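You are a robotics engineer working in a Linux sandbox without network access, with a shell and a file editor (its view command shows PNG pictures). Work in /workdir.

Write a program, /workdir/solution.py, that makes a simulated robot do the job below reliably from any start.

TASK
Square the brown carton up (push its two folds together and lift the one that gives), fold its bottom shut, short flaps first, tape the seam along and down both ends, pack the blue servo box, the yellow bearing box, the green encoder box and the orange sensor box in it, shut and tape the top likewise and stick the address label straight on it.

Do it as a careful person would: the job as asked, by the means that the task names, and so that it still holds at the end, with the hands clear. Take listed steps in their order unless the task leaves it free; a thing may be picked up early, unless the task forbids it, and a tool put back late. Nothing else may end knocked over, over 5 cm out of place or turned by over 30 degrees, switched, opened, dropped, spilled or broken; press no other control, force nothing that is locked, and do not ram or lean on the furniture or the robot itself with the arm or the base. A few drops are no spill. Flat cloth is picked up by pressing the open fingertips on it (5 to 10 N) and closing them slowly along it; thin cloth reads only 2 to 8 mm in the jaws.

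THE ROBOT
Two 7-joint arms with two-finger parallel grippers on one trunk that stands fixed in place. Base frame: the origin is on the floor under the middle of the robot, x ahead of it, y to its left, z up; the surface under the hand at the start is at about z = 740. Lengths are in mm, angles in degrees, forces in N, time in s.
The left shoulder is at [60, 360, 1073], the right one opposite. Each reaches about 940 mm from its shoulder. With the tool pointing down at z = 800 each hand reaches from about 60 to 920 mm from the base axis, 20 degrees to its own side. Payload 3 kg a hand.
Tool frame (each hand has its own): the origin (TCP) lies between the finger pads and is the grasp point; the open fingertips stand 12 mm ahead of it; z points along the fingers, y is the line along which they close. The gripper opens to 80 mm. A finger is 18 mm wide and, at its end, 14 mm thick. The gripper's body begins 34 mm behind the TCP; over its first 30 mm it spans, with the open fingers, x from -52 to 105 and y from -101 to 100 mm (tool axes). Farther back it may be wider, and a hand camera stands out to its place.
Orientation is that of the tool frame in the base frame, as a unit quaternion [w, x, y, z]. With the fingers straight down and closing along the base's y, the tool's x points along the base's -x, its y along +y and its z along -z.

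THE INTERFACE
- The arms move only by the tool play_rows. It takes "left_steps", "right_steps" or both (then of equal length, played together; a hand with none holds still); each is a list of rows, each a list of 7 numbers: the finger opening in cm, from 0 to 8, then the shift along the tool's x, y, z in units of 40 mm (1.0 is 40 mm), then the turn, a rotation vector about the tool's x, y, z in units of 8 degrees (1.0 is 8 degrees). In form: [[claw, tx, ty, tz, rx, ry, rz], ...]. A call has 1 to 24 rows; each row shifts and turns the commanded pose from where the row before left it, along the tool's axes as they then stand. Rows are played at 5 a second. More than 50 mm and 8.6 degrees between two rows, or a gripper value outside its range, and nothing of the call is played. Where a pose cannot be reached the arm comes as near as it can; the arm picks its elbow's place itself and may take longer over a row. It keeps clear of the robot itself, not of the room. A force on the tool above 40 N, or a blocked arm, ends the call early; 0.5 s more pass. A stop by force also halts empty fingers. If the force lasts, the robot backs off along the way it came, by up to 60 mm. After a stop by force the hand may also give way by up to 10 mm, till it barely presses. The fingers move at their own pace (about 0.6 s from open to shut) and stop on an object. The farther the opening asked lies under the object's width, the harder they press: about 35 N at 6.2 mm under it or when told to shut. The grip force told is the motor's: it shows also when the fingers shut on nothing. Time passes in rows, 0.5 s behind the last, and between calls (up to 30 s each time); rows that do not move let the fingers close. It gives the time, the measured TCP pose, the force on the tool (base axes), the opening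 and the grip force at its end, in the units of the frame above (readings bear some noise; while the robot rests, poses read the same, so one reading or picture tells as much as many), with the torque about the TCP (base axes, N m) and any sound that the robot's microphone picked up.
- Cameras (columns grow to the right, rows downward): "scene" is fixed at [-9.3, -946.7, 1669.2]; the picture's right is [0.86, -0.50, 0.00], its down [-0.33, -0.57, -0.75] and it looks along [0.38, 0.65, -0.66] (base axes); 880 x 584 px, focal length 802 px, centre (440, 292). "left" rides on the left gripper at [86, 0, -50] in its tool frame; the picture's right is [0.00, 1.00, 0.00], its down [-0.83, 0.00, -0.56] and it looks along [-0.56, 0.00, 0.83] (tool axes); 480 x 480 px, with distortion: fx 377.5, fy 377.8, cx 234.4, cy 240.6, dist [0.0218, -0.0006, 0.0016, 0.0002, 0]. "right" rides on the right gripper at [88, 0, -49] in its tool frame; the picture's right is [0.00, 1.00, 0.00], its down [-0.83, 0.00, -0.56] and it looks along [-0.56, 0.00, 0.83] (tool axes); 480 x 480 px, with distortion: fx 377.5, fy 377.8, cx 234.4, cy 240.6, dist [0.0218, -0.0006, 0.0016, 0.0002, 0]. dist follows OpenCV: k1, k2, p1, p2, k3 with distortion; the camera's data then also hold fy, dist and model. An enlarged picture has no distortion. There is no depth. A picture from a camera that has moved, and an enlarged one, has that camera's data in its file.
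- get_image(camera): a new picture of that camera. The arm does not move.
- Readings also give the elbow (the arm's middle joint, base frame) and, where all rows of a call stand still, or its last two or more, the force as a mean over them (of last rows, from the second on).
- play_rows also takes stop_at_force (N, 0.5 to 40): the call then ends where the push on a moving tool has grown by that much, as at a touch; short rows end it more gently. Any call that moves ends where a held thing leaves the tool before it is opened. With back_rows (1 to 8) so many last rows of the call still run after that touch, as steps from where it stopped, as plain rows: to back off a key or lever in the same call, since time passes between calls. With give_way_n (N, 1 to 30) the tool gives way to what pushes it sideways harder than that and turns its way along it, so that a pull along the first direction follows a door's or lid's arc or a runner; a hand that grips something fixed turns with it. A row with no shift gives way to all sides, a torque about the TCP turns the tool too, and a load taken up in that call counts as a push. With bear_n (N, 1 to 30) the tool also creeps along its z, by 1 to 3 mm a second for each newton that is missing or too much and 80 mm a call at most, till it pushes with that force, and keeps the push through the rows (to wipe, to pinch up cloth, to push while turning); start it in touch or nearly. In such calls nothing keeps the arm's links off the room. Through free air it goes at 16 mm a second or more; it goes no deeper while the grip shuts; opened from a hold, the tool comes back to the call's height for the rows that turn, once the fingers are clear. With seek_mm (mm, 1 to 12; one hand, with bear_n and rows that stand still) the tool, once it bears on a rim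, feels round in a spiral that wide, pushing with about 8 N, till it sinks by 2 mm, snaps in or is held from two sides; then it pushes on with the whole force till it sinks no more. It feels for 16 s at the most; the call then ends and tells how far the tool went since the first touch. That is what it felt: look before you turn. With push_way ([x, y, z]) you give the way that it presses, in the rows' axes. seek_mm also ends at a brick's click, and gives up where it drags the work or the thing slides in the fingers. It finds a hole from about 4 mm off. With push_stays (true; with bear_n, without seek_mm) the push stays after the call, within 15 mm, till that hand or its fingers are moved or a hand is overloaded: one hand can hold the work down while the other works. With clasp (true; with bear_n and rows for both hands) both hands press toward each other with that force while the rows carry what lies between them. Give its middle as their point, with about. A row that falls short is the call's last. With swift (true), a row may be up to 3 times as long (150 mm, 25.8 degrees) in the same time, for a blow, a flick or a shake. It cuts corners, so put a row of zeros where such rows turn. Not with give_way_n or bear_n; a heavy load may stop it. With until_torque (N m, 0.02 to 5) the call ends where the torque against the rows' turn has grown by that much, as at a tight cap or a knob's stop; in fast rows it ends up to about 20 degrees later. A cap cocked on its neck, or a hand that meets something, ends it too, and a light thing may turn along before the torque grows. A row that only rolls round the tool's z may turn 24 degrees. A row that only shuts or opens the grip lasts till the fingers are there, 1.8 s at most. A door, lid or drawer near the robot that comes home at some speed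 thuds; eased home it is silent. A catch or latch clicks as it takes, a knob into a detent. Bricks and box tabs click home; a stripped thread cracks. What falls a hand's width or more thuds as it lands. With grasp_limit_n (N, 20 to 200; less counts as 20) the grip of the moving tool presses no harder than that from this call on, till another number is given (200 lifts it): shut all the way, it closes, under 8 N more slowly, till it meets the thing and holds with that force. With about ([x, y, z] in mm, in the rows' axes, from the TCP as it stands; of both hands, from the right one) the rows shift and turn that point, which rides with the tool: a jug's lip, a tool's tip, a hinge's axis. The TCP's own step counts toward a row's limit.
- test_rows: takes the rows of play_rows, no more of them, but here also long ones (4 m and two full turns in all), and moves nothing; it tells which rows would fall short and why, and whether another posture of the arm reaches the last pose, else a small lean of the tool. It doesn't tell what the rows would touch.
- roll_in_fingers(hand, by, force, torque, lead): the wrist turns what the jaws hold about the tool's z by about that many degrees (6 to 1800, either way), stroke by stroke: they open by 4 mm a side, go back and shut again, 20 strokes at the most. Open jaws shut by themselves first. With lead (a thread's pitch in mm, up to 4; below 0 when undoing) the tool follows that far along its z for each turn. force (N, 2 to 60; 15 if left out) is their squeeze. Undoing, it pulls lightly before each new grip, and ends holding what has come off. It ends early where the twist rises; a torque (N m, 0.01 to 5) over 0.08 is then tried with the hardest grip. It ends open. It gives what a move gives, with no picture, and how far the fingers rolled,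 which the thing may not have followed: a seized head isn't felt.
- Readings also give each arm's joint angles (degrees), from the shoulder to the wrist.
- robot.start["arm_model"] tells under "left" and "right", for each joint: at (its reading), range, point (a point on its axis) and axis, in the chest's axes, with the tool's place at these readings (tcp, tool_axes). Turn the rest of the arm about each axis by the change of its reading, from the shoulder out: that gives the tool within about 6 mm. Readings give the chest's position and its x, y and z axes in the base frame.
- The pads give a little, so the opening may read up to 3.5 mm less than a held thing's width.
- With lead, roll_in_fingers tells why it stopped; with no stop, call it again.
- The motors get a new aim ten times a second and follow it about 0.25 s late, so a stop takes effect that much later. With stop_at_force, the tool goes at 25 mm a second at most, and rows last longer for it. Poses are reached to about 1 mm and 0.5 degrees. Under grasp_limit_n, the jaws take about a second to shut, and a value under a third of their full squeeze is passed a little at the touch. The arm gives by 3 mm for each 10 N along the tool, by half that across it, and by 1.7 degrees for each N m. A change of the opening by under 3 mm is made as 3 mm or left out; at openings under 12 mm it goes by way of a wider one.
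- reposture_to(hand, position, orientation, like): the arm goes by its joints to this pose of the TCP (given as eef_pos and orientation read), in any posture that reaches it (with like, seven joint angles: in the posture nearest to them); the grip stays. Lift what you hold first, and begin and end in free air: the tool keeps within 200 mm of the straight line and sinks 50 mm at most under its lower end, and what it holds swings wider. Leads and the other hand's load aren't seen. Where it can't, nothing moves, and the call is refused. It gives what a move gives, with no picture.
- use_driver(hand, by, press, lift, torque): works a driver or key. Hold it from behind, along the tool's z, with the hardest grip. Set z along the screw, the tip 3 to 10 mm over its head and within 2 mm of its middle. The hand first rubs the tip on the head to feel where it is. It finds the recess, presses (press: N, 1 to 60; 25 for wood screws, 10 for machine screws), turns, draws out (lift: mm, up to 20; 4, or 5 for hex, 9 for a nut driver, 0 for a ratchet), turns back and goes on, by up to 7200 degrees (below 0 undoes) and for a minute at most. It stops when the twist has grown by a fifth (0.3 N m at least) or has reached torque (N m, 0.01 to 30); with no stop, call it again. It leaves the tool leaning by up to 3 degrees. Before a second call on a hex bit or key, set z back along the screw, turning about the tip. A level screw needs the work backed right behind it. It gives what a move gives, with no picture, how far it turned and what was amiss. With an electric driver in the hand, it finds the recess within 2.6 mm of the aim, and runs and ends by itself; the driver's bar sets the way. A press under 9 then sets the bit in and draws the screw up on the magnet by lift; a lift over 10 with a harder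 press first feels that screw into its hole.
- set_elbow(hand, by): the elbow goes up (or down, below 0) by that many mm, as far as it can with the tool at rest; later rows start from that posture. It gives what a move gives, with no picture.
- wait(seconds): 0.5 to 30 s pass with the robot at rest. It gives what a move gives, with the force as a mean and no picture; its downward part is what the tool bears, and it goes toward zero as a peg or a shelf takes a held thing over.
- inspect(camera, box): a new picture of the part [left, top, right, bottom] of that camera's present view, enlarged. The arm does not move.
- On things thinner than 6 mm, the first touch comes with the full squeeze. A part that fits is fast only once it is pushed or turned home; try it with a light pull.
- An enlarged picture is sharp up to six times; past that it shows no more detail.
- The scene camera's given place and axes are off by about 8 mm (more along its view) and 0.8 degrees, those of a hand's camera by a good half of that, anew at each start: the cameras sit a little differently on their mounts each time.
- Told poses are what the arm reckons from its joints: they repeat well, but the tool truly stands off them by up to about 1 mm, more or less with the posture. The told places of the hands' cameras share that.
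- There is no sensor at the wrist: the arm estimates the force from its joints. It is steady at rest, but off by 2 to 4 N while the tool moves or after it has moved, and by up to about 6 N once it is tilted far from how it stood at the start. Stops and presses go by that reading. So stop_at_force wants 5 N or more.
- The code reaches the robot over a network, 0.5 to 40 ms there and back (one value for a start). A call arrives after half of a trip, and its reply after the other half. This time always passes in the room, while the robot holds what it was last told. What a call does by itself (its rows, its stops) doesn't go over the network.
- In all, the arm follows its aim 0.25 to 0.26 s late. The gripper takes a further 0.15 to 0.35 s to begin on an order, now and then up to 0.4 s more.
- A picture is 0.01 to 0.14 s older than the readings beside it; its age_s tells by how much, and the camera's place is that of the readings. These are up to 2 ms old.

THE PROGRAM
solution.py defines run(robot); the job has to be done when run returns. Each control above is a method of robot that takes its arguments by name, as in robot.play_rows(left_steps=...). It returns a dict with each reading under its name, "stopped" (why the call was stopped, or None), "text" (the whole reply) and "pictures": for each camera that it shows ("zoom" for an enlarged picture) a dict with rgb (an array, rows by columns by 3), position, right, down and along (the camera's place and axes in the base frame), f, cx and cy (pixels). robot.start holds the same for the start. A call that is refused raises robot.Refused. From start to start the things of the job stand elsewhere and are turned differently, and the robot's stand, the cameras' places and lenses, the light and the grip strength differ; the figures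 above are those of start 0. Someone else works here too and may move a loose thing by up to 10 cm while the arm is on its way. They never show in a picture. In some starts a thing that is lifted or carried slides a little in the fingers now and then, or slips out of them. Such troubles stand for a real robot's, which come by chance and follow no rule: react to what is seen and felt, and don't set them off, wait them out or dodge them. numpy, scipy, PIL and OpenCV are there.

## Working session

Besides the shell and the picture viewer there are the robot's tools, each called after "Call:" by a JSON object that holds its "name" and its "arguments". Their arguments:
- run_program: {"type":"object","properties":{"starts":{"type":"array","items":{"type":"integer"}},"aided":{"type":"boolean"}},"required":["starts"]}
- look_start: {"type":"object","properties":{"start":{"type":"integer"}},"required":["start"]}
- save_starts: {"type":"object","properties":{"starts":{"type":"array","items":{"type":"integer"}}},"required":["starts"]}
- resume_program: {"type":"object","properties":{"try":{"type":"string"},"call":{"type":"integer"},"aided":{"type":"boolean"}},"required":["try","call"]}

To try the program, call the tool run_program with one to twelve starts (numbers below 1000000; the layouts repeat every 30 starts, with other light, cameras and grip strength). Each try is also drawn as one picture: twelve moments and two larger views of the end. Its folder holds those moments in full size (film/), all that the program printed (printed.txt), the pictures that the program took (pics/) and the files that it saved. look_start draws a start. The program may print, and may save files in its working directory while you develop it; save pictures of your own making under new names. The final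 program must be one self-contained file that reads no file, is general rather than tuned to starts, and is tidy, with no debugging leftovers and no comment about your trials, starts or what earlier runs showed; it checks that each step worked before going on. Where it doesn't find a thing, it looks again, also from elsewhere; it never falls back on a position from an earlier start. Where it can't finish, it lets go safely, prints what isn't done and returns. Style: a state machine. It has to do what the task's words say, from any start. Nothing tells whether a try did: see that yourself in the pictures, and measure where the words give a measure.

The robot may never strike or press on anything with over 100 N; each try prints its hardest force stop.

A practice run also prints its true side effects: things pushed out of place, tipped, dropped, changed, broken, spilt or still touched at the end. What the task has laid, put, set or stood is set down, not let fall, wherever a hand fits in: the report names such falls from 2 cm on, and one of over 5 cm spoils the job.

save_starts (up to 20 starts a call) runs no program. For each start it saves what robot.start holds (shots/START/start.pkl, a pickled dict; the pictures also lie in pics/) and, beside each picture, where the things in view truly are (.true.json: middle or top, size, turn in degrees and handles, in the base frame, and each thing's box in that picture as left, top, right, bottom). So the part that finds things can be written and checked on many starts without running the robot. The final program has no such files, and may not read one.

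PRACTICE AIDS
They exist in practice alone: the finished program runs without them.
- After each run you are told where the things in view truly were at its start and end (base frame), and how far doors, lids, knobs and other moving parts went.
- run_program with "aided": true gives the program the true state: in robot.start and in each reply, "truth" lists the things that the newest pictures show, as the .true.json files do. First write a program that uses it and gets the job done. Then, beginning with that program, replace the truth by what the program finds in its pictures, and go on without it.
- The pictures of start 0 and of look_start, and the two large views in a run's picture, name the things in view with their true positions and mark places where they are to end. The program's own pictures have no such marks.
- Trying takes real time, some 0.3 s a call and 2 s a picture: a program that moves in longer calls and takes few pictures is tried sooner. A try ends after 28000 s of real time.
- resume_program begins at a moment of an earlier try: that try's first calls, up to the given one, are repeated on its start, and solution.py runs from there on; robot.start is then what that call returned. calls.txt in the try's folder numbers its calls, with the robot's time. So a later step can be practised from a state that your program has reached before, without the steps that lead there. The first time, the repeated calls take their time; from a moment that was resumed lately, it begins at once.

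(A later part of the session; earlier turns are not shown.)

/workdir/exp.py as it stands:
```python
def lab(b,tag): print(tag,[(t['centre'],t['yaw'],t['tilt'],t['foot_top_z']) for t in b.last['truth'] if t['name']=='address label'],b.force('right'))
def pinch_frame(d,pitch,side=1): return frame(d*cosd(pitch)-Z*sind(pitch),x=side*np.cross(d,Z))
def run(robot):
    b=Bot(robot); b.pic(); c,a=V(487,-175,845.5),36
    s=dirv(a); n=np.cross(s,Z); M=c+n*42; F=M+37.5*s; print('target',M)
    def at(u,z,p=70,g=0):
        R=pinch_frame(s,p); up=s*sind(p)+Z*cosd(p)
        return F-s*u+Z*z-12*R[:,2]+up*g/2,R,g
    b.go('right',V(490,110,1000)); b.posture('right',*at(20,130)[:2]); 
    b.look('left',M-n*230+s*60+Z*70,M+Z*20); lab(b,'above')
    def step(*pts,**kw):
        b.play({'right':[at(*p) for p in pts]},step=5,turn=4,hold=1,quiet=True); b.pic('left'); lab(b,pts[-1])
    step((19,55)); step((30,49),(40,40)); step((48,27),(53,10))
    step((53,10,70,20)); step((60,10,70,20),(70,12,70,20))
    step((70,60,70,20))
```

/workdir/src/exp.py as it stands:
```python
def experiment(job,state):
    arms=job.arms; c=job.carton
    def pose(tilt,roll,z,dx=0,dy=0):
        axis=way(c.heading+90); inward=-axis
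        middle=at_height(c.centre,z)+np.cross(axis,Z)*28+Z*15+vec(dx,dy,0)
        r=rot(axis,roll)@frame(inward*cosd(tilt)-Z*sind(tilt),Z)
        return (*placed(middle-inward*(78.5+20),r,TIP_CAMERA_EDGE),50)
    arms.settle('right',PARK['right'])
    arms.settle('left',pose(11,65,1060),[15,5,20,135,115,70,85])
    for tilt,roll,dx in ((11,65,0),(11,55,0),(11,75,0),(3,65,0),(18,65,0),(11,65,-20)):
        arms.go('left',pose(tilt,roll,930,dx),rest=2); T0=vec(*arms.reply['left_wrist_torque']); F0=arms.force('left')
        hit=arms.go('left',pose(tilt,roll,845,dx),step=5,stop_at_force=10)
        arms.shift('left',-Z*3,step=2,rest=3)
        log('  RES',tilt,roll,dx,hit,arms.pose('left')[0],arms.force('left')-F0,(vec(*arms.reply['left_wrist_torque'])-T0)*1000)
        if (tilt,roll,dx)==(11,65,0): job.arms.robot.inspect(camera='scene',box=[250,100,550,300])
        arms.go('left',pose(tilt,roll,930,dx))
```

```bash
cd /workdir; ls; cat mk.sh; cat src/core.py
```

```text
__pycache__
base0.py
cal
cal_old
cam.py
cl.py
cs.py
cs2.py
cv.py
cz.py
dev.py
dry.py
dry_extra.py
dryrun.py
ec.py
ecs.py
es.py
exp.py
f.png
k1.py
k2.py
k3.py
k4.py
k5.py
k6.py
k7.py
k8.py
k9.py
kin.py
last.sh
lay.py
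layouts.pkl
lc.sh
lg.sh
lim.py
lm.sh
ls.sh
m.png
m0.png
m1.png
m2.png
m3.png
mk.sh
mont.py
off.py
old
pics
rs.py
runs
shots
solution.py
sq.py
src
st.py
start0
t1.py
t10.py
t11.py
t12.py
t13.py
t14.py
t15.py
t16.py
t17.py
t18.py
t19.py
t2.py
t20.py
t3.py
t4.py
t5.py
t6.py
t7.py
t8.py
t9.py
tab.py
tab.txt
tab2.py
tab3.py
#!/bin/bash
# mk.sh exp : core+sight+job+dev overlay+experiment ; mk.sh dev : full job with logging ; mk.sh final
cd /workdir/src; touch sight.py job.py devtail.py
case "$1" in
 final) cat core.py sight.py job.py > ../solution.py;;
 dev) cat core.py sight.py job.py devhead.py devtail.py > ../solution.py;;
 *) cat core.py sight.py job.py devhead.py devtail.py exp.py > ../solution.py;;
esac
python3 -m py_compile ../solution.py
"""Squares up a carton, tapes its bottom, packs four boxes, tapes its top and labels it.

Lengths are in mm and angles in degrees, in the robot's base frame. A pose is a pair of a
position and a rotation matrix; a waypoint is a pose, with an opening of the jaws or without.
"""
import itertools
import math
from collections import Counter
from dataclasses import dataclass, replace

import cv2
import numpy as np
from scipy.ndimage import maximum_filter
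from scipy.optimize import least_squares
from scipy.spatial.transform import Rotation

HANDS = ("left", "right")
SIGN = {"left": 1, "right": -1}
X, Y, Z = np.eye(3)
TABLE = 740.0


class Trouble(Exception):
    """A step did not go as it should."""


# ---------------------------------------------------------------- geometry

def vec(*parts):
    return np.array(parts, float)


def unit(v):
    return np.asarray(v, float) / np.linalg.norm(v)


def sind(angle):
    return math.sin(math.radians(angle))


def cosd(angle):
    return math.cos(math.radians(angle))


def way(heading):
    """The level unit vector of a heading."""
    return vec(cosd(heading), sind(heading), 0)


def heading_of(v):
    return math.degrees(math.atan2(v[1], v[0]))


def wrap(angle, period=360):
    return (angle + period / 2) % period - period / 2


def at_height(p, z):
    return vec(p[0], p[1], z)


def rot(axis, angle):
    return Rotation.from_rotvec(unit(axis) * math.radians(angle)).as_matrix()


def turn_between(a, b):
    """The rotation vector from orientation a to b, in the axes of a."""
    return np.degrees(Rotation.from_matrix(a.T @ b).as_rotvec())


def frame(z, x):
    """The orientation with this z axis whose x axis lies nearest to x."""
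    z = unit(z)
    x = unit(x - z * (x @ z))
    return np.column_stack([x, np.cross(z, x), z])


def down(yaw):
    """Fingers straight down, the camera looking out toward this heading."""
    return frame(-Z, -way(yaw))


def tilted(side, tilt):
    """Fingers down, the camera on this side, the fingers swung toward that side by tilt."""
    return frame(side * sind(tilt) - Z * cosd(tilt), side)


def placed(point, orientation, tool_point):
    """The pose that brings a point of the tool onto a point of the room."""
    return point - orientation @ tool_point, orientation


TIP = vec(0, 0, 12)
TIP_CAMERA_EDGE = vec(9, 0, 12)
TIP_FAR_EDGE = vec(-9, 0, 12)
CAMERA_SEAT = vec(87, 0, -50)
CAMERA_AXES = np.column_stack([[0, 1, 0], unit([-0.83, 0, -0.56]), unit([-0.56, 0, 0.83])])


def hand_outline(opening):
    """Points on the fingers and on the underside of the hand, in the tool's axes."""
    half = min(opening, 80) / 2
    fingers = [(x, s * (half + out), z) for x in (-9, 9) for s in (-1, 1) for out, z in ((0, 12), (14, 12), (20, -15))]
    body = [(x, y, -34) for x in (-20, 20) for y in range(-100, 101, 20)]
    block = [(-52, y, z) for y in (-25, 0, 25) for z in (-46, -70, -95)]
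    camera = [(x, y, z) for x, z in ((75, -34), (105, -34), (115, -60)) for y in (-25, 0, 25)]
    return np.array(fingers + body + block + camera, float)


def looking(eye, target, yaw=None):
    """The pose whose camera is at eye and sees the target clear of the fingers."""
    along = unit(target - eye)
    ahead = along * vec(1, 1, 0) if yaw is None else way(yaw)
    lower = unit(ahead - along * (ahead @ along))
    camera = np.column_stack([np.cross(lower, along), lower, along]) @ rot(X, -9)
    return placed(eye, camera @ CAMERA_AXES.T, CAMERA_SEAT)


# ---------------------------------------------------------------- arms

class Arms:
    """Moves the hands by poses, and raises Trouble where a move doesn't come off."""

    def __init__(self, robot):
        self.robot = robot
        self.reply = robot.start
        self.model, self.chest = robot.start["arm_model"], vec(*robot.start["chest position"])
        self.aim = {hand: self.pose(hand) for hand in HANDS}
        self.jaws = {hand: min(80, self.opening(hand)) for hand in HANDS}

    def pose(self, hand):
        w, x, y, z = self.reply[hand + "_orientation"]
        return vec(*self.reply[hand + "_eef_pos"]), Rotation.from_quat([x, y, z, w]).as_matrix()

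    def force(self, hand):
        return vec(*self.reply[hand + "_wrist_force"])

    def opening(self, hand):
        return float(self.reply[hand + "_opening"])

    def rows(self, paths, step, turn):
        """Cuts the hands' waypoints into rows that keep pace with each other."""
        rows = {hand: [] for hand in paths}
        for waypoints in zip(*paths.values()):
            legs = {}
            for hand, (p, r, *jaws) in zip(paths, waypoints):
                p0, r0 = self.aim[hand]
                legs[hand] = (p - p0, turn_between(r0, r), r0)
                self.aim[hand] = (p, r)
                self.jaws[hand] = min(80, jaws[0]) if jaws else self.jaws[hand]
            count = math.ceil(max(max(np.linalg.norm(shift) / step, np.linalg.norm(swing) / turn, 0.1)
                                  for shift, swing, _ in legs.values()) - 1e-6)
            for hand, (shift, swing, r) in legs.items():
                each = Rotation.from_rotvec(np.radians(swing) / count).as_matrix()
                for _ in range(count):
                    rows[hand].append([self.jaws[hand] / 10, *(r.T @ shift / count / 40), *(swing / count / 8)])
                    r = r @ each
        return rows

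    def play(self, paths, step=45, turn=8, rest=0, **options):
        """Moves the hands through their waypoints. Tells whether stop_at_force met something."""
        rows = self.rows(paths, step, turn)
        for hand in paths:
            rows[hand] += [[self.jaws[hand] / 10, 0, 0, 0, 0, 0, 0]] * rest
        for first in range(0, len(rows[hand]), 24):
            steps = {h + "_steps": np.array(rows[h][first:first + 24], float).tolist() for h in paths}
            self.reply = self.robot.play_rows(**steps, **options)
            short = [f"{key}: {text}" for key, text in self.reply.items() if "out of reach" in key]
            stopped = self.reply["stopped"]
            if stopped or short:
                for h in paths:
                    self.aim[h] = self.pose(h)
                if short:
                    raise Trouble(short[0])
                if "stop_at_force" in options and "force" in stopped:
                    return True
                raise Trouble(stopped)
        return False

    def go(self, hand, *waypoints, **options):
        return self.play({hand: waypoints}, **options)

    def both(self, waypoint_of, stations, **options):
        """Moves both hands through waypoint_of(hand, *station) for each station."""
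        return self.play({h: [waypoint_of(h, *s) for s in stations] for h in HANDS}, **options)

    def shift(self, hand, by, **options):
        p, r = self.aim[hand]
        return self.go(hand, (p + by, r), **options)

    def rise(self, hand, height, back=0):
        """Draws a hand back and up out of the work. Where the arm can't do that, it tries other ways up."""
        for way_out in (-back * self.aim[hand][1][:, 2], 0 * Z, Y * SIGN[hand] * 20 + Z * 20, X * 20 + Z * 20):
            p, r = self.aim[hand]
            try:
                if p[2] < height:
                    self.go(hand, (p + way_out, r), (at_height(p + way_out, height), r), step=15)
                return
            except Trouble as trouble:
                print(f"rise: {trouble}")

    def trim(self):
        """Counts on from where the hands really stand. For free air, before a move that has to be exact."""
        for hand in HANDS:
            self.aim[hand] = (self.pose(hand)[0], self.aim[hand][1])

    def grip(self, hand, opening, limit=200):
        self.jaws[hand] = min(80, opening)
        row = [self.jaws[hand] / 10, 0, 0, 0, 0, 0, 0]
        self.reply = self.robot.play_rows(**{hand + "_steps": [row]}, grasp_limit_n=limit)
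        return self.opening(hand)

    def wait(self, seconds):
        self.reply = self.robot.wait(seconds=seconds)

    def posture(self, hand, pose, like=None):
        """The joint angles for a pose that lie nearest to like; without it, those with the elbow up."""
        arm = self.model[hand]
        low, high = np.array(arm["range"], float).T
        if like is None:
            bearing = heading_of(pose[0] - 200 * pose[1][:, 2] - self.chest - arm["point"][1])
            twist = SIGN[hand] * (heading_of(-pose[1][:, 0]) - bearing)
            like = [-SIGN[hand] * bearing, 0, 0, 135, 0, 60, wrap(twist + 45) - 45]

        def misses(angles):
            p, r = vec(*arm["tcp"]), np.array(arm["tool_axes"]).T
            for point, axis, turn in list(zip(arm["point"], arm["axis"], angles - arm["at"]))[::-1]:
                p, r = point + rot(axis, turn) @ (p - point), rot(axis, turn) @ r
            return np.r_[self.chest + p - pose[0], 5 * turn_between(r, pose[1]), 0.1 * (angles - like)]

        return least_squares(misses, np.clip(like, low + 6, high - 6), bounds=(low + 5, high - 5), x_scale=20).x

    def settle(self, hand, pose, like=None):
        """Goes by the joints to a pose in free air."""
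        x, y, z, w = Rotation.from_matrix(pose[1]).as_quat().tolist()
        try:
            self.reply = self.robot.reposture_to(hand=hand, position=pose[0].tolist(), orientation=[w, x, y, z],
                                                 like=self.posture(hand, pose, like).tolist())
        except self.robot.Refused as refusal:
            raise Trouble(str(refusal)) from None
        self.aim[hand] = self.pose(hand) if self.reply["stopped"] else pose[:2]
        if self.reply["stopped"]:
            raise Trouble(self.reply["stopped"])

    def picture(self, hand):
        return self.robot.get_image(camera=hand)["pictures"][hand]
```

```bash
cd /workdir; cat src/sight.py
```

```text
# ---------------------------------------------------------------- cameras

COLOURS = {"red": (1, 10, 0.5), "orange": (20, 5, 0.68), "yellow": (42, 7, 0.68),    # hue, its spread, least saturation
           "green": (125, 25, 0.35), "blue": (219, 14, 0.5)}


class View:
    """A hand camera's picture, with the camera's place and colours put right."""

    def __init__(self, picture, mount=np.zeros(6), gains=np.ones(3)):
        self.picture, self.gains = picture, gains
        self.rgb = np.asarray(picture["rgb"], np.uint8)
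        self.focal = vec(picture["f"], picture.get("fy", picture["f"]))
        self.middle = vec(picture["cx"], picture["cy"])
        self.dist = vec(*picture.get("dist", [0] * 5))
        self.place(mount)

    def place(self, mount):
        told = np.column_stack([self.picture[axis] for axis in ("right", "down", "along")])
        self.axes = told @ Rotation.from_rotvec(np.radians(mount[3:])).as_matrix()
        self.eye = vec(*self.picture["position"]) + told @ mount[:3]

    def project(self, points):
        q = (points - self.eye) @ self.axes
        xy = np.clip(q[..., :2] / np.maximum(q[..., 2:], 1), -2, 2)
        k1, k2, p1, p2, _ = self.dist
        r2 = (xy * xy).sum(-1, keepdims=True)
        skew = 2 * (xy @ vec(p2, p1))[..., None]
        return (xy * (1 + r2 * (k1 + r2 * k2) + skew) + r2 * vec(p2, p1)) * self.focal + self.middle

    def bearings(self, pixels):
        """Unit rays through pixels, in the camera's axes."""
        matrix = np.array([[self.focal[0], 0, self.middle[0]], [0, self.focal[1], self.middle[1]], [0, 0, 1]])
        xy = cv2.undistortPoints(np.array(pixels, float).reshape(-1, 1, 2), matrix, self.dist).reshape(-1, 2)
        rays = np.column_stack([xy, np.ones(len(xy))])
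        return rays / np.linalg.norm(rays, axis=1, keepdims=True)

    def on_level(self, pixels, z):
        rays = self.bearings(pixels) @ self.axes.T
        return self.eye + rays * (z - self.eye[2]) / np.minimum(rays[:, 2:], -1e-3)

    def clear(self, pixels):
        """Which pixels lie in the picture and off the open fingers."""
        u, v = pixels[..., 0], pixels[..., 1]
        return (u > 4) & (u < 475) & (v > 4) & (v < 475) & ((v < 335) | (abs(u - 237) < 105))

    def mask(self, colour):
        smooth = cv2.GaussianBlur((self.rgb * self.gains).astype(np.float32), (0, 0), 1)
        hue, saturation, value = cv2.split(cv2.cvtColor(smooth, cv2.COLOR_RGB2HSV))
        if colour == "white":
            return (saturation < 0.22) & (value > 1.1 * np.median(value))
        middle, spread, least = COLOURS[colour]
        return (abs(wrap(hue - middle)) < spread) & (saturation > least) & (value > 40)

    def patches(self, colour):
        """The middle pixels of the largest patches of a colour."""
        mask = cv2.morphologyEx(self.mask(colour).astype(np.uint8), cv2.MORPH_CLOSE, np.ones((7, 7)))
        contours = sorted(cv2.findContours(mask, cv2.RETR_EXTERNAL, cv2.CHAIN_APPROX_SIMPLE)[0], key=cv2.contourArea)
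        return [cv2.minAreaRect(c)[0] for c in contours[::-1][:6] if cv2.contourArea(c) > 120]


def colour_gains(views):
    """The gains that give the wood of the table its own colour in these views."""
    pixels = np.concatenate([view.rgb[::4, ::4].reshape(-1, 3) for view in views]) + 1.0
    tints = pixels / pixels[:, 1:2]
    wood = (tints[:, 0] > 1.02) & (abs(tints[:, 2] - 0.66) < 0.26) & (pixels[:, 1] > 50)
    return vec(1.24, 1, 0.66) / np.median(tints[wood], axis=0)


def mount_errors(views, level):
    """How each camera sits off its told place, from features that several views share.

    views: pairs of a hand and a View. level: the height of a printed face that they show.
    Gives a shift and a turn in the camera's axes for each hand, and how many features agree on that face.
    """
    sift = cv2.SIFT_create(contrastThreshold=0.02, enable_precise_upscale=True)
    features = []
    for _, view in views:
        keys, marks = sift.detectAndCompute(cv2.cvtColor(view.rgb, cv2.COLOR_RGB2GRAY), None)
        pixels = np.array([key.pt for key in keys])
        keep = view.clear(pixels)
        features.append((view, view.bearings(pixels[keep]), marks[keep]))
    pairs = []
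    for (a, rays_a, marks_a), (b, rays_b, marks_b) in itertools.combinations(features, 2):
        good = [m for m, second in cv2.BFMatcher().knnMatch(marks_a, marks_b, k=2) if m.distance < 0.75 * second.distance]
        pairs.append((a, b, rays_a[[m.queryIdx for m in good]], rays_b[[m.trainIdx for m in good]]))

    def crossings(mounts):
        """For each pair of rays: by how many pixels they miss each other, how far over the level, and at what angle."""
        for hand, view in views:
            view.place(mounts.reshape(2, 6)[HANDS.index(hand)])
        out = []
        for a, b, rays_a, rays_b in pairs:
            u, v, base = rays_a @ a.axes.T, rays_b @ b.axes.T, b.eye - a.eye
            across, normal_u, normal_v = np.cross(u, v), np.cross(base, u), np.cross(base, v)
            miss = across @ base / np.sqrt((normal_u ** 2 + normal_v ** 2).sum(1)) * a.focal[0]
            sine = np.linalg.norm(across, axis=1) + 1e-9
            out.append([miss, a.eye[2] + u[:, 2] * (normal_v * across).sum(1) / sine ** 2 - level, sine])
        return np.concatenate(out, axis=1)

    def misfit(mounts):
        miss, over, sine = crossings(mounts)
        return np.r_[miss * weight / max(scale, 2), (over * sine * weight)[on_level] / 2, mounts / spread]

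    spread = np.tile([3.5, 3.5, 6, 0.35, 0.35, 0.35], 2)
    mounts = np.zeros(12)
    for scale in (8, 3, 1, 0.6, 0.6, 0.6):
        miss, over, sine = crossings(mounts)
        weight = 1 / (1 + (miss / scale) ** 2)
        on_level = (abs(over) < 10) & (sine > 0.25) & (weight > 0.2) & (scale < 3)
        if on_level.any():
            on_level &= abs(over - np.median(over[on_level])) < 4
        mounts = least_squares(misfit, mounts).x
    return dict(zip(HANDS, mounts.reshape(2, 6))), int(on_level.sum())


# ---------------------------------------------------------------- the things

SHORT_HINGE, LONG_HINGE, LID = 47.5, 51.0, 53.0    # heights over the middle of the walls
END, SIDE = 112.0, 82.0                            # from the middle to the short and the long walls
SURE, LIKELY = 0.5, 0.36                           # shares of a shape's edges that show in the pictures
BOX_SIZES = {"green": (62, 42, 34), "blue": (70, 45, 40), "orange": (48, 48, 36), "yellow": (52, 52, 28)}
GUN_HUB, ROLLER, GUN_NOSE = vec(124.5, 25.5, 24.5), vec(229.5, -34, 0), vec(240.5, -34, -26)
FEEDER_TOP = TABLE + 75.5
TAPED_DOWN = (90.0,) * 4


@dataclass
class Carton:
    """The carton as seen. stance is "lying" (flat too), "bottom up", "on end" or "upright".

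    Lying, heading runs from its left fold to its right one and shear is its walls' angle.
    Standing, heading runs along the seam and flaps are the angles of the upper flaps, 0 when
    straight and 90 when shut: the short ones ahead and behind, the long ones left and right.
    """
    stance: str
    x: float
    y: float
    heading: float
    shear: float = 90.0
    flaps: tuple = (0.0, 0.0, 0.0, 0.0)

    @property
    def centre(self):
        height = {"lying": 3 + 80 * sind(self.shear), "bottom up": 131, "on end": 114, "upright": 52.5}
        return vec(self.x, self.y, TABLE + height[self.stance])

    def point(self, ahead, left, up):
        return self.centre + way(self.heading) * ahead + way(self.heading + 90) * left + Z * up

    def near(self, station, distance, angle):
        x, y, heading = station
        return math.hypot(self.x - x, self.y - y) < distance and abs(wrap(self.heading - heading)) < angle

    def holds(self, thing):
        """Whether a thing lies between the walls."""
        return all(abs((thing.centre - self.centre) @ rot(Z, self.heading)) < (END - 10, SIDE - 10, SHORT_HINGE))

    def moved(self, x, y, turn):
        return replace(self, x=self.x + x, y=self.y + y, heading=self.heading + turn)

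    def toward(self, station, done=1):
        return self.moved(*done * (vec(*station) - (self.x, self.y, self.heading)))

    def with_flap(self, which, angle):
        return replace(self, flaps=(*self.flaps[:which], angle, *self.flaps[which + 1:]))

    def shape(self):
        """The outer faces of the walls and flaps, and their edges."""
        ahead, left = way(self.heading), way(self.heading + 90)
        length, width, tube, lower = {
            "lying": (ahead, ahead * cosd(self.shear) + Z * sind(self.shear), left, 0),
            "on end": (Z, left, ahead, 90),
            "bottom up": (ahead, left, Z, 0),
            "upright": (ahead, left, Z, 90)}[self.stance]
        panels, edges = [], []
        for i, upper in enumerate(self.flaps):
            along, half, toward, hinge = (width, 80, length, SHORT_HINGE) if i < 2 else (length, 110, width, LONG_HINGE)
            toward = toward * (1, -1)[i % 2]
            out = unit(toward - along * (toward @ along))
            middle = self.centre + toward * (190 - half) + out * 2
            span = along * (half + 3.5 * sind(self.shear))
            corner = middle + out * 1.5 - span - tube * hinge
            panels.append((corner, 2 * span, 2 * hinge * tube))
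            if i >= 2:
                edges += [(p, p + 2 * hinge * tube) for p in (corner, corner + 2 * span)]
            for end, angle in ((tube, upper), (-tube, lower)):
                flap = (end * cosd(angle) - out * sind(angle)) * 80.5
                root = middle + end * hinge + (out * cosd(angle) + end * sind(angle)) * 1.5
                a, b = root - along * (half - 1), root + along * (half - 1)
                panels.append((a, b - a, flap))
                edges += [(a, a + flap), (b, b + flap)]
                edges += [(a, b)] * int(abs(angle) > 25) + [(a + flap, b + flap)] * int(i < 2 or angle < 90)
        return panels, edges


@dataclass
class Solid:
    """A rigid thing: a block of this size, with further edges (marks) given in its own axes."""
    centre: np.ndarray
    axes: np.ndarray
    size: np.ndarray
    marks: list

    @property
    def heading(self):
        return heading_of(self.axes[:, 0])

    @property
    def top(self):
        return self.centre[2] + abs(self.axes[2]) @ self.size / 2

    def moved(self, x, y, turn):
        return replace(self, centre=self.centre + vec(x, y, 0), axes=rot(Z, turn) @ self.axes)

    def shape(self):
        sides = (self.axes * self.size).T
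        corner = self.centre - sides.sum(0) / 2
        panels, edges = [], [self.centre + mark @ self.axes.T for mark in self.marks]
        for a, b, c in (np.roll(sides, i, axis=0) for i in range(3)):
            panels += [(corner, a, b), (corner + c, a, b)]
            edges += [(p, p + c) for p in (corner, corner + a, corner + b, corner + a + b)]
        return panels, edges

    def distance(self, points):
        """How far points are from the block; below 0 inside it."""
        beyond = abs((points - self.centre) @ self.axes) - self.size / 2
        return np.linalg.norm(np.maximum(beyond, 0), axis=-1) + np.minimum(beyond.max(-1), 0)


def loop(points):
    points = np.array(points, float)
    return list(np.stack([points, np.roll(points, 1, axis=0)], axis=1))


def circle(x, y, z, radius):
    return loop([vec(x, y, z) + way(angle) * radius for angle in range(0, 360, 20)])


def rectangle(x, y, z):
    return loop([(x, y, z), (x, -y, z), (-x, -y, z), (-x, y, z)])


def box_model(name):
    size = vec(*BOX_SIZES[name])
    return Solid(np.zeros(3), np.eye(3), size, rectangle(*size * vec(0.405, 0.325, 0.5)))


def gun_model():
    """The handle, with the rings of the roll and the roller. x runs toward the roller, z is up as it lies."""
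    rings = circle(*GUN_HUB, 37) + circle(*GUN_HUB, 54.5) + circle(*ROLLER[:2], 25, 12.5)
    return Solid(np.zeros(3), np.eye(3), vec(128, 21, 26), rings + rectangle(60, 6.5, 14))


# ---------------------------------------------------------------- fitting outlines

class Outlines:
    """For each pixel of a view and each of 12 directions, how far off the nearest edge of that direction is."""

    def __init__(self, view):
        self.view = view
        light = cv2.GaussianBlur(np.log(view.rgb.astype(np.float32) + 30), (0, 0), 0.9)
        tint = light - light.mean(2, keepdims=True)
        layers = np.dstack([light.mean(2), 1.5 * cv2.GaussianBlur(tint, (0, 0), 0.8)])
        dx, dy = (cv2.Sobel(layers, cv2.CV_32F, *order) / 8 for order in ((1, 0), (0, 1)))
        across = np.arctan2(2 * (dx * dy).sum(2), (dx * dx - dy * dy).sum(2)) / 2
        strength = np.sqrt((dx * dx + dy * dy).sum(2))
        slopes = [np.clip(strength * f(across) * 20000, -2e4, 2e4).astype(np.int16) for f in (np.cos, np.sin)]
        edges = cv2.Canny(*slopes, 300, 560, L2gradient=True) > 0
        self.distance = np.array([cv2.distanceTransform(
            (~edges | (abs(wrap(np.degrees(across) + 90 - 15 * k, 180)) > 17)).astype(np.uint8), cv2.DIST_L2, 5)
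            for k in range(12)])

    def gaps(self, points, tangents):
        """How many pixels off the picture shows edges like those at these points, and which points are in sight."""
        pixels = self.view.project(points)
        run = self.view.project(points + tangents) - pixels
        k = np.rint(np.degrees(np.arctan2(run[..., 1], run[..., 0])) / 15).astype(int) % 12
        u, v = np.moveaxis(np.clip(pixels, 0, 478), -1, 0)
        i, j = v.astype(int), u.astype(int)
        upper, lower = (self.distance[k, row, j] * (j + 1 - u) + self.distance[k, row, j + 1] * (u - j) for row in (i, i + 1))
        return upper * (i + 1 - v) + lower * (v - i), self.view.clear(pixels)

    def support(self, points, tangents, blur):
        """From 0 to 1, how well the picture shows edges at these points. Points out of sight get 0.3."""
        gaps, in_sight = self.gaps(points, tangents)
        return np.where(in_sight, 1 / (1 + (gaps / blur) ** 2), 0.3)


def seen_edges(shape, eye, spacing):
    """Points on those edges of a shape that none of its panels hides from the eye, and their directions.

    shape: the panels, each as a corner and two sides, and the edges, each as its two ends.
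    """
    panels, edges = (np.array(part) for part in shape)
    points, tangents = [], []
    for a, b in edges:
        count = max(1, round(np.linalg.norm(b - a) / spacing))
        points.append(a + (b - a) * (np.arange(count)[:, None] + 0.5) / count)
        tangents.append(np.tile(unit(b - a), (count, 1)))
    points, tangents = np.concatenate(points), np.concatenate(tangents)
    into = np.linalg.inv(np.stack([panels[:, 1], panels[:, 2], np.cross(panels[:, 1], panels[:, 2])], axis=2))
    start = np.einsum("pij,npj->npi", into, points[:, None] - panels[:, 0])
    rays = (eye - points) / np.linalg.norm(eye - points, axis=1, keepdims=True)
    rays = np.einsum("pij,nj->npi", into, rays)
    reach = -start[..., 2] / (rays[..., 2] + 1e-15)
    hit = start[..., :2] + rays[..., :2] * reach[..., None]
    hidden = ((reach > 1) & (abs(hit - 0.5) < 0.5).all(2)).any(1)
    return points[~hidden], tangents[~hidden]


def evidence(outlines, shape):
    """How much speaks for a shape, in mm of edge, and the share of its edges in sight that show."""
    gaps = [each.gaps(*seen_edges(shape, each.view.eye, 4)) for each in outlines]
    support = np.concatenate([1 / (1 + (gap[in_sight] / 1.5) ** 2) for gap, in_sight in gaps])
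    return 4 * (support - 0.3).sum(), support.sum() / max(len(support), 30)


def best_moves(outlines, shape, middle, step, reach, swing, count=1):
    """Tries a shape at a grid of level shifts and of turns about its middle. Gives the best, as (x, y, turn)."""
    size = np.linalg.norm(np.array(shape[1]) - middle, axis=2).max()
    shifts = np.arange(-(reach // step), reach // step + 1) * step
    turns = np.linspace(-swing, swing, 2 * math.ceil(math.radians(swing) * size * 0.6 / step) + 1)
    grid = np.stack(np.meshgrid(shifts, shifts, [0], indexing="ij"), axis=-1)
    score = np.zeros((len(turns), len(shifts), len(shifts)))
    for each in outlines:
        points, tangents = seen_edges(shape, each.view.eye, min(4 + 2.5 * step, size / 5))
        blur = max(1.5, 0.7 * step * each.view.focal[0] / np.linalg.norm(middle - each.view.eye))
        for i, turn in enumerate(turns):
            r = rot(Z, turn)
            score[i] += each.support(middle + (points - middle) @ r.T + grid, tangents @ r.T, blur).sum(-1)
    peaks = np.argwhere(score == maximum_filter(score, 3))
    peaks = sorted(peaks, key=lambda at: -score[tuple(at)])[:count]
    return [(shifts[j], shifts[k], turns[i]) for i, j, k in peaks]


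def fitted(outlines, thing, steps):
    """The thing, moved by ever finer steps till its edges lie best on those of the pictures."""
    for step in steps:
        swing = math.degrees(4 * step / np.linalg.norm(np.array(thing.shape()[1]) - thing.centre, axis=2).max())
        thing = thing.moved(*best_moves(outlines, thing.shape(), thing.centre, step, 3 * step, swing)[0])
    return thing


def find_carton(views, guesses):
    """The carton that explains the pictures best. The first guess is tried near where it stands; failing that,
    all are searched for. Flaps that are guessed to be taped down are taken to be so."""
    outlines = [Outlines(view) for view in views]

    def worth(carton):
        return evidence(outlines, carton.shape())[0]

    def searched(guess, *grid):
        moves = best_moves(outlines, guess.shape(), guess.centre, *grid, count=3)
        return [fitted(outlines, guess.moved(*move), (3, 1.5)) for move in moves]

    def refined(carton):
        expected = carton.flaps
        for steps in ((3, 1.5), (1, 0.4)):
            carton = fitted(outlines, carton, steps)
            if carton.stance == "lying" and carton.shear > 3:
                carton = max((replace(carton, shear=max(2, carton.shear + d)) for d in range(-8, 9)), key=worth)
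            elif carton.stance in ("bottom up", "upright") and expected != TAPED_DOWN:
                for i in (2, 3, 0, 1):
                    angles = range(-14, 91, 2) if i < 2 else [*range(-70, 63, 2), 90]
                    angles = angles if steps[0] > 1 else np.arange(-3, 4) + min(carton.flaps[i], 87)
                    carton = max((carton.with_flap(i, angle) for angle in angles if i < 2 or not 62 < angle < 90),
                                 key=lambda c: worth(c) - min(abs(c.flaps[i] - expected[i]), 50))
        return carton

    found = [refined(guesses[0]), refined(max(searched(guesses[0], 3, 24, 6), key=worth))]
    if evidence(outlines, max(found, key=worth).shape())[1] < SURE:
        rough = [carton for guess in guesses for carton in searched(guess, 8, 128, 36)]
        found += map(refined, sorted(rough, key=worth)[-3:])
    best = max(found, key=worth)
    return best if evidence(outlines, best.shape())[1] > (SURE + LIKELY) / 2 else None


def snugged(outlines, solid):
    """The solid, shifted and turned in all directions till its edges lie best on those of the pictures."""
    def changed(by):
        return replace(solid, centre=solid.centre + by[:3], axes=Rotation.from_rotvec(by[3:] / 40).as_matrix() @ solid.axes)

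    def misses(by):
        now = changed(by - 50)
        gaps = [each.gaps(now.centre + points @ now.axes.T, tangents @ now.axes.T)[0]
                for each, (points, tangents) in zip(outlines, edges)]
        return np.concatenate(gaps + [0.1 * (by - 50)])

    for scale in (3, 1.5, 0.8):
        edges = []
        for each in outlines:
            points, tangents = seen_edges(solid.shape(), each.view.eye, 4)
            keep = each.view.clear(each.view.project(points))
            edges.append(((points[keep] - solid.centre) @ solid.axes, tangents[keep] @ solid.axes))
        fit = least_squares(misses, np.full(6, 50.0), loss="cauchy", f_scale=scale, diff_step=0.006, max_nfev=25)
        solid = changed(fit.x - 50)
    return solid


def best_solid(outlines, seeds, swing, reach=15, least=SURE, free=False):
    """Searches round each seed. Gives the best fit if enough of it shows; free lets it rise and tip too."""
    found = [fitted(outlines, seed.moved(*move), (1.2, 0.4)) for seed in seeds
             for move in best_moves(outlines, seed.shape(), seed.centre, 3, reach, swing, count=2)]
    found = [snugged(outlines, solid) for solid in found] if free else found
    best = max(found, key=lambda solid: evidence(outlines, solid.shape())[0], default=None)
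    return best if best and evidence(outlines, best.shape())[1] > least else None


def find_gun(views):
    """The gun as it lies on the table, from its red handle and hub."""
    seeds, level = [], TABLE + 29
    for view in views:
        for hub, handle in itertools.permutations(view.patches("red")[:3], 2):
            hub, handle = view.on_level([hub], level + GUN_HUB[2])[0], view.on_level([handle], level + 14)[0]
            if abs(np.linalg.norm(hub - handle) - np.linalg.norm(GUN_HUB)) < 35:
                axes = rot(Z, heading_of(hub - handle) - heading_of(GUN_HUB))
                seeds.append(replace(gun_model(), centre=hub - axes @ GUN_HUB, axes=axes))
    outlines = [Outlines(view) for view in views]
    gun = best_solid(outlines, seeds, 8)
    return gun and replace(gun, centre=np.mean([fitted([each], gun, (1.2, 0.4)).centre for each in outlines], axis=0))


def find_label(views, spot, reach):
    """The address label, lying flat at the height of a spot and within reach of it."""
    middles = []
    for view in views:
        for pixel in view.patches("white"):
            middle = view.on_level([pixel], spot[2])[0]
            if np.linalg.norm(middle - spot) < reach and all(np.linalg.norm(middle - m) > 8 for m in middles):
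                middles.append(middle)
    seeds = [Solid(middle, np.eye(3), vec(75, 50, 0.1), []) for middle in middles]
    label = best_solid([Outlines(view) for view in views], seeds, 90)
    return label and replace(label, axes=rot(Z, wrap(label.heading, 180)))


def find_box(outlines, name):
    """A box that two of the views show, on whichever face it lies."""
    rays = [(each.view.eye, each.view.axes @ bearing) for each in outlines
            for middle in each.view.patches(name)[:2] for bearing in each.view.bearings([middle])]
    tops = []
    for (a, u), (b, v) in itertools.combinations(rays, 2):
        (s, t), *_ = np.linalg.lstsq(np.column_stack([u, -v]), b - a, rcond=None)
        top = (a + u * s + b + v * t) / 2
        if np.linalg.norm(a + u * s - top) < 8 and abs(top[2] - TABLE - 60) < 55:
            tops.append(top)
    if not tops:
        return None
    top = min(tops, key=lambda p: sum(min(np.linalg.norm(p - q), 30) for q in tops))
    seeds = []
    for axes in (np.eye(3), rot(X, 90), rot(Y, 90)):
        box = replace(box_model(name), axes=axes)
        seeds += [replace(box, centre=at_height(top, max(top[2] + more - box.top, TABLE + box.top))) for more in (0, 8)]
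    return best_solid(outlines, seeds, 90, free=True)


def taped_places(view, carton, places):
    """Which places of the seam, each given as (ahead, up), are redder in the view than the card beside them."""
    points = np.array([[carton.point(ahead, left, up) for left in (-44, -38, -12, -4, 4, 12, 38, 44)] for ahead, up in places])
    light = np.log(cv2.GaussianBlur(view.rgb.astype(np.float32), (0, 0), 1.2) + 8)
    redness = cv2.remap(light[..., 0] - light[..., 1], view.project(points).astype(np.float32), None, cv2.INTER_LINEAR)
    return redness[:, 2:6].mean(1) - redness[:, [0, 1, 6, 7]].mean(1) > 0.07
```

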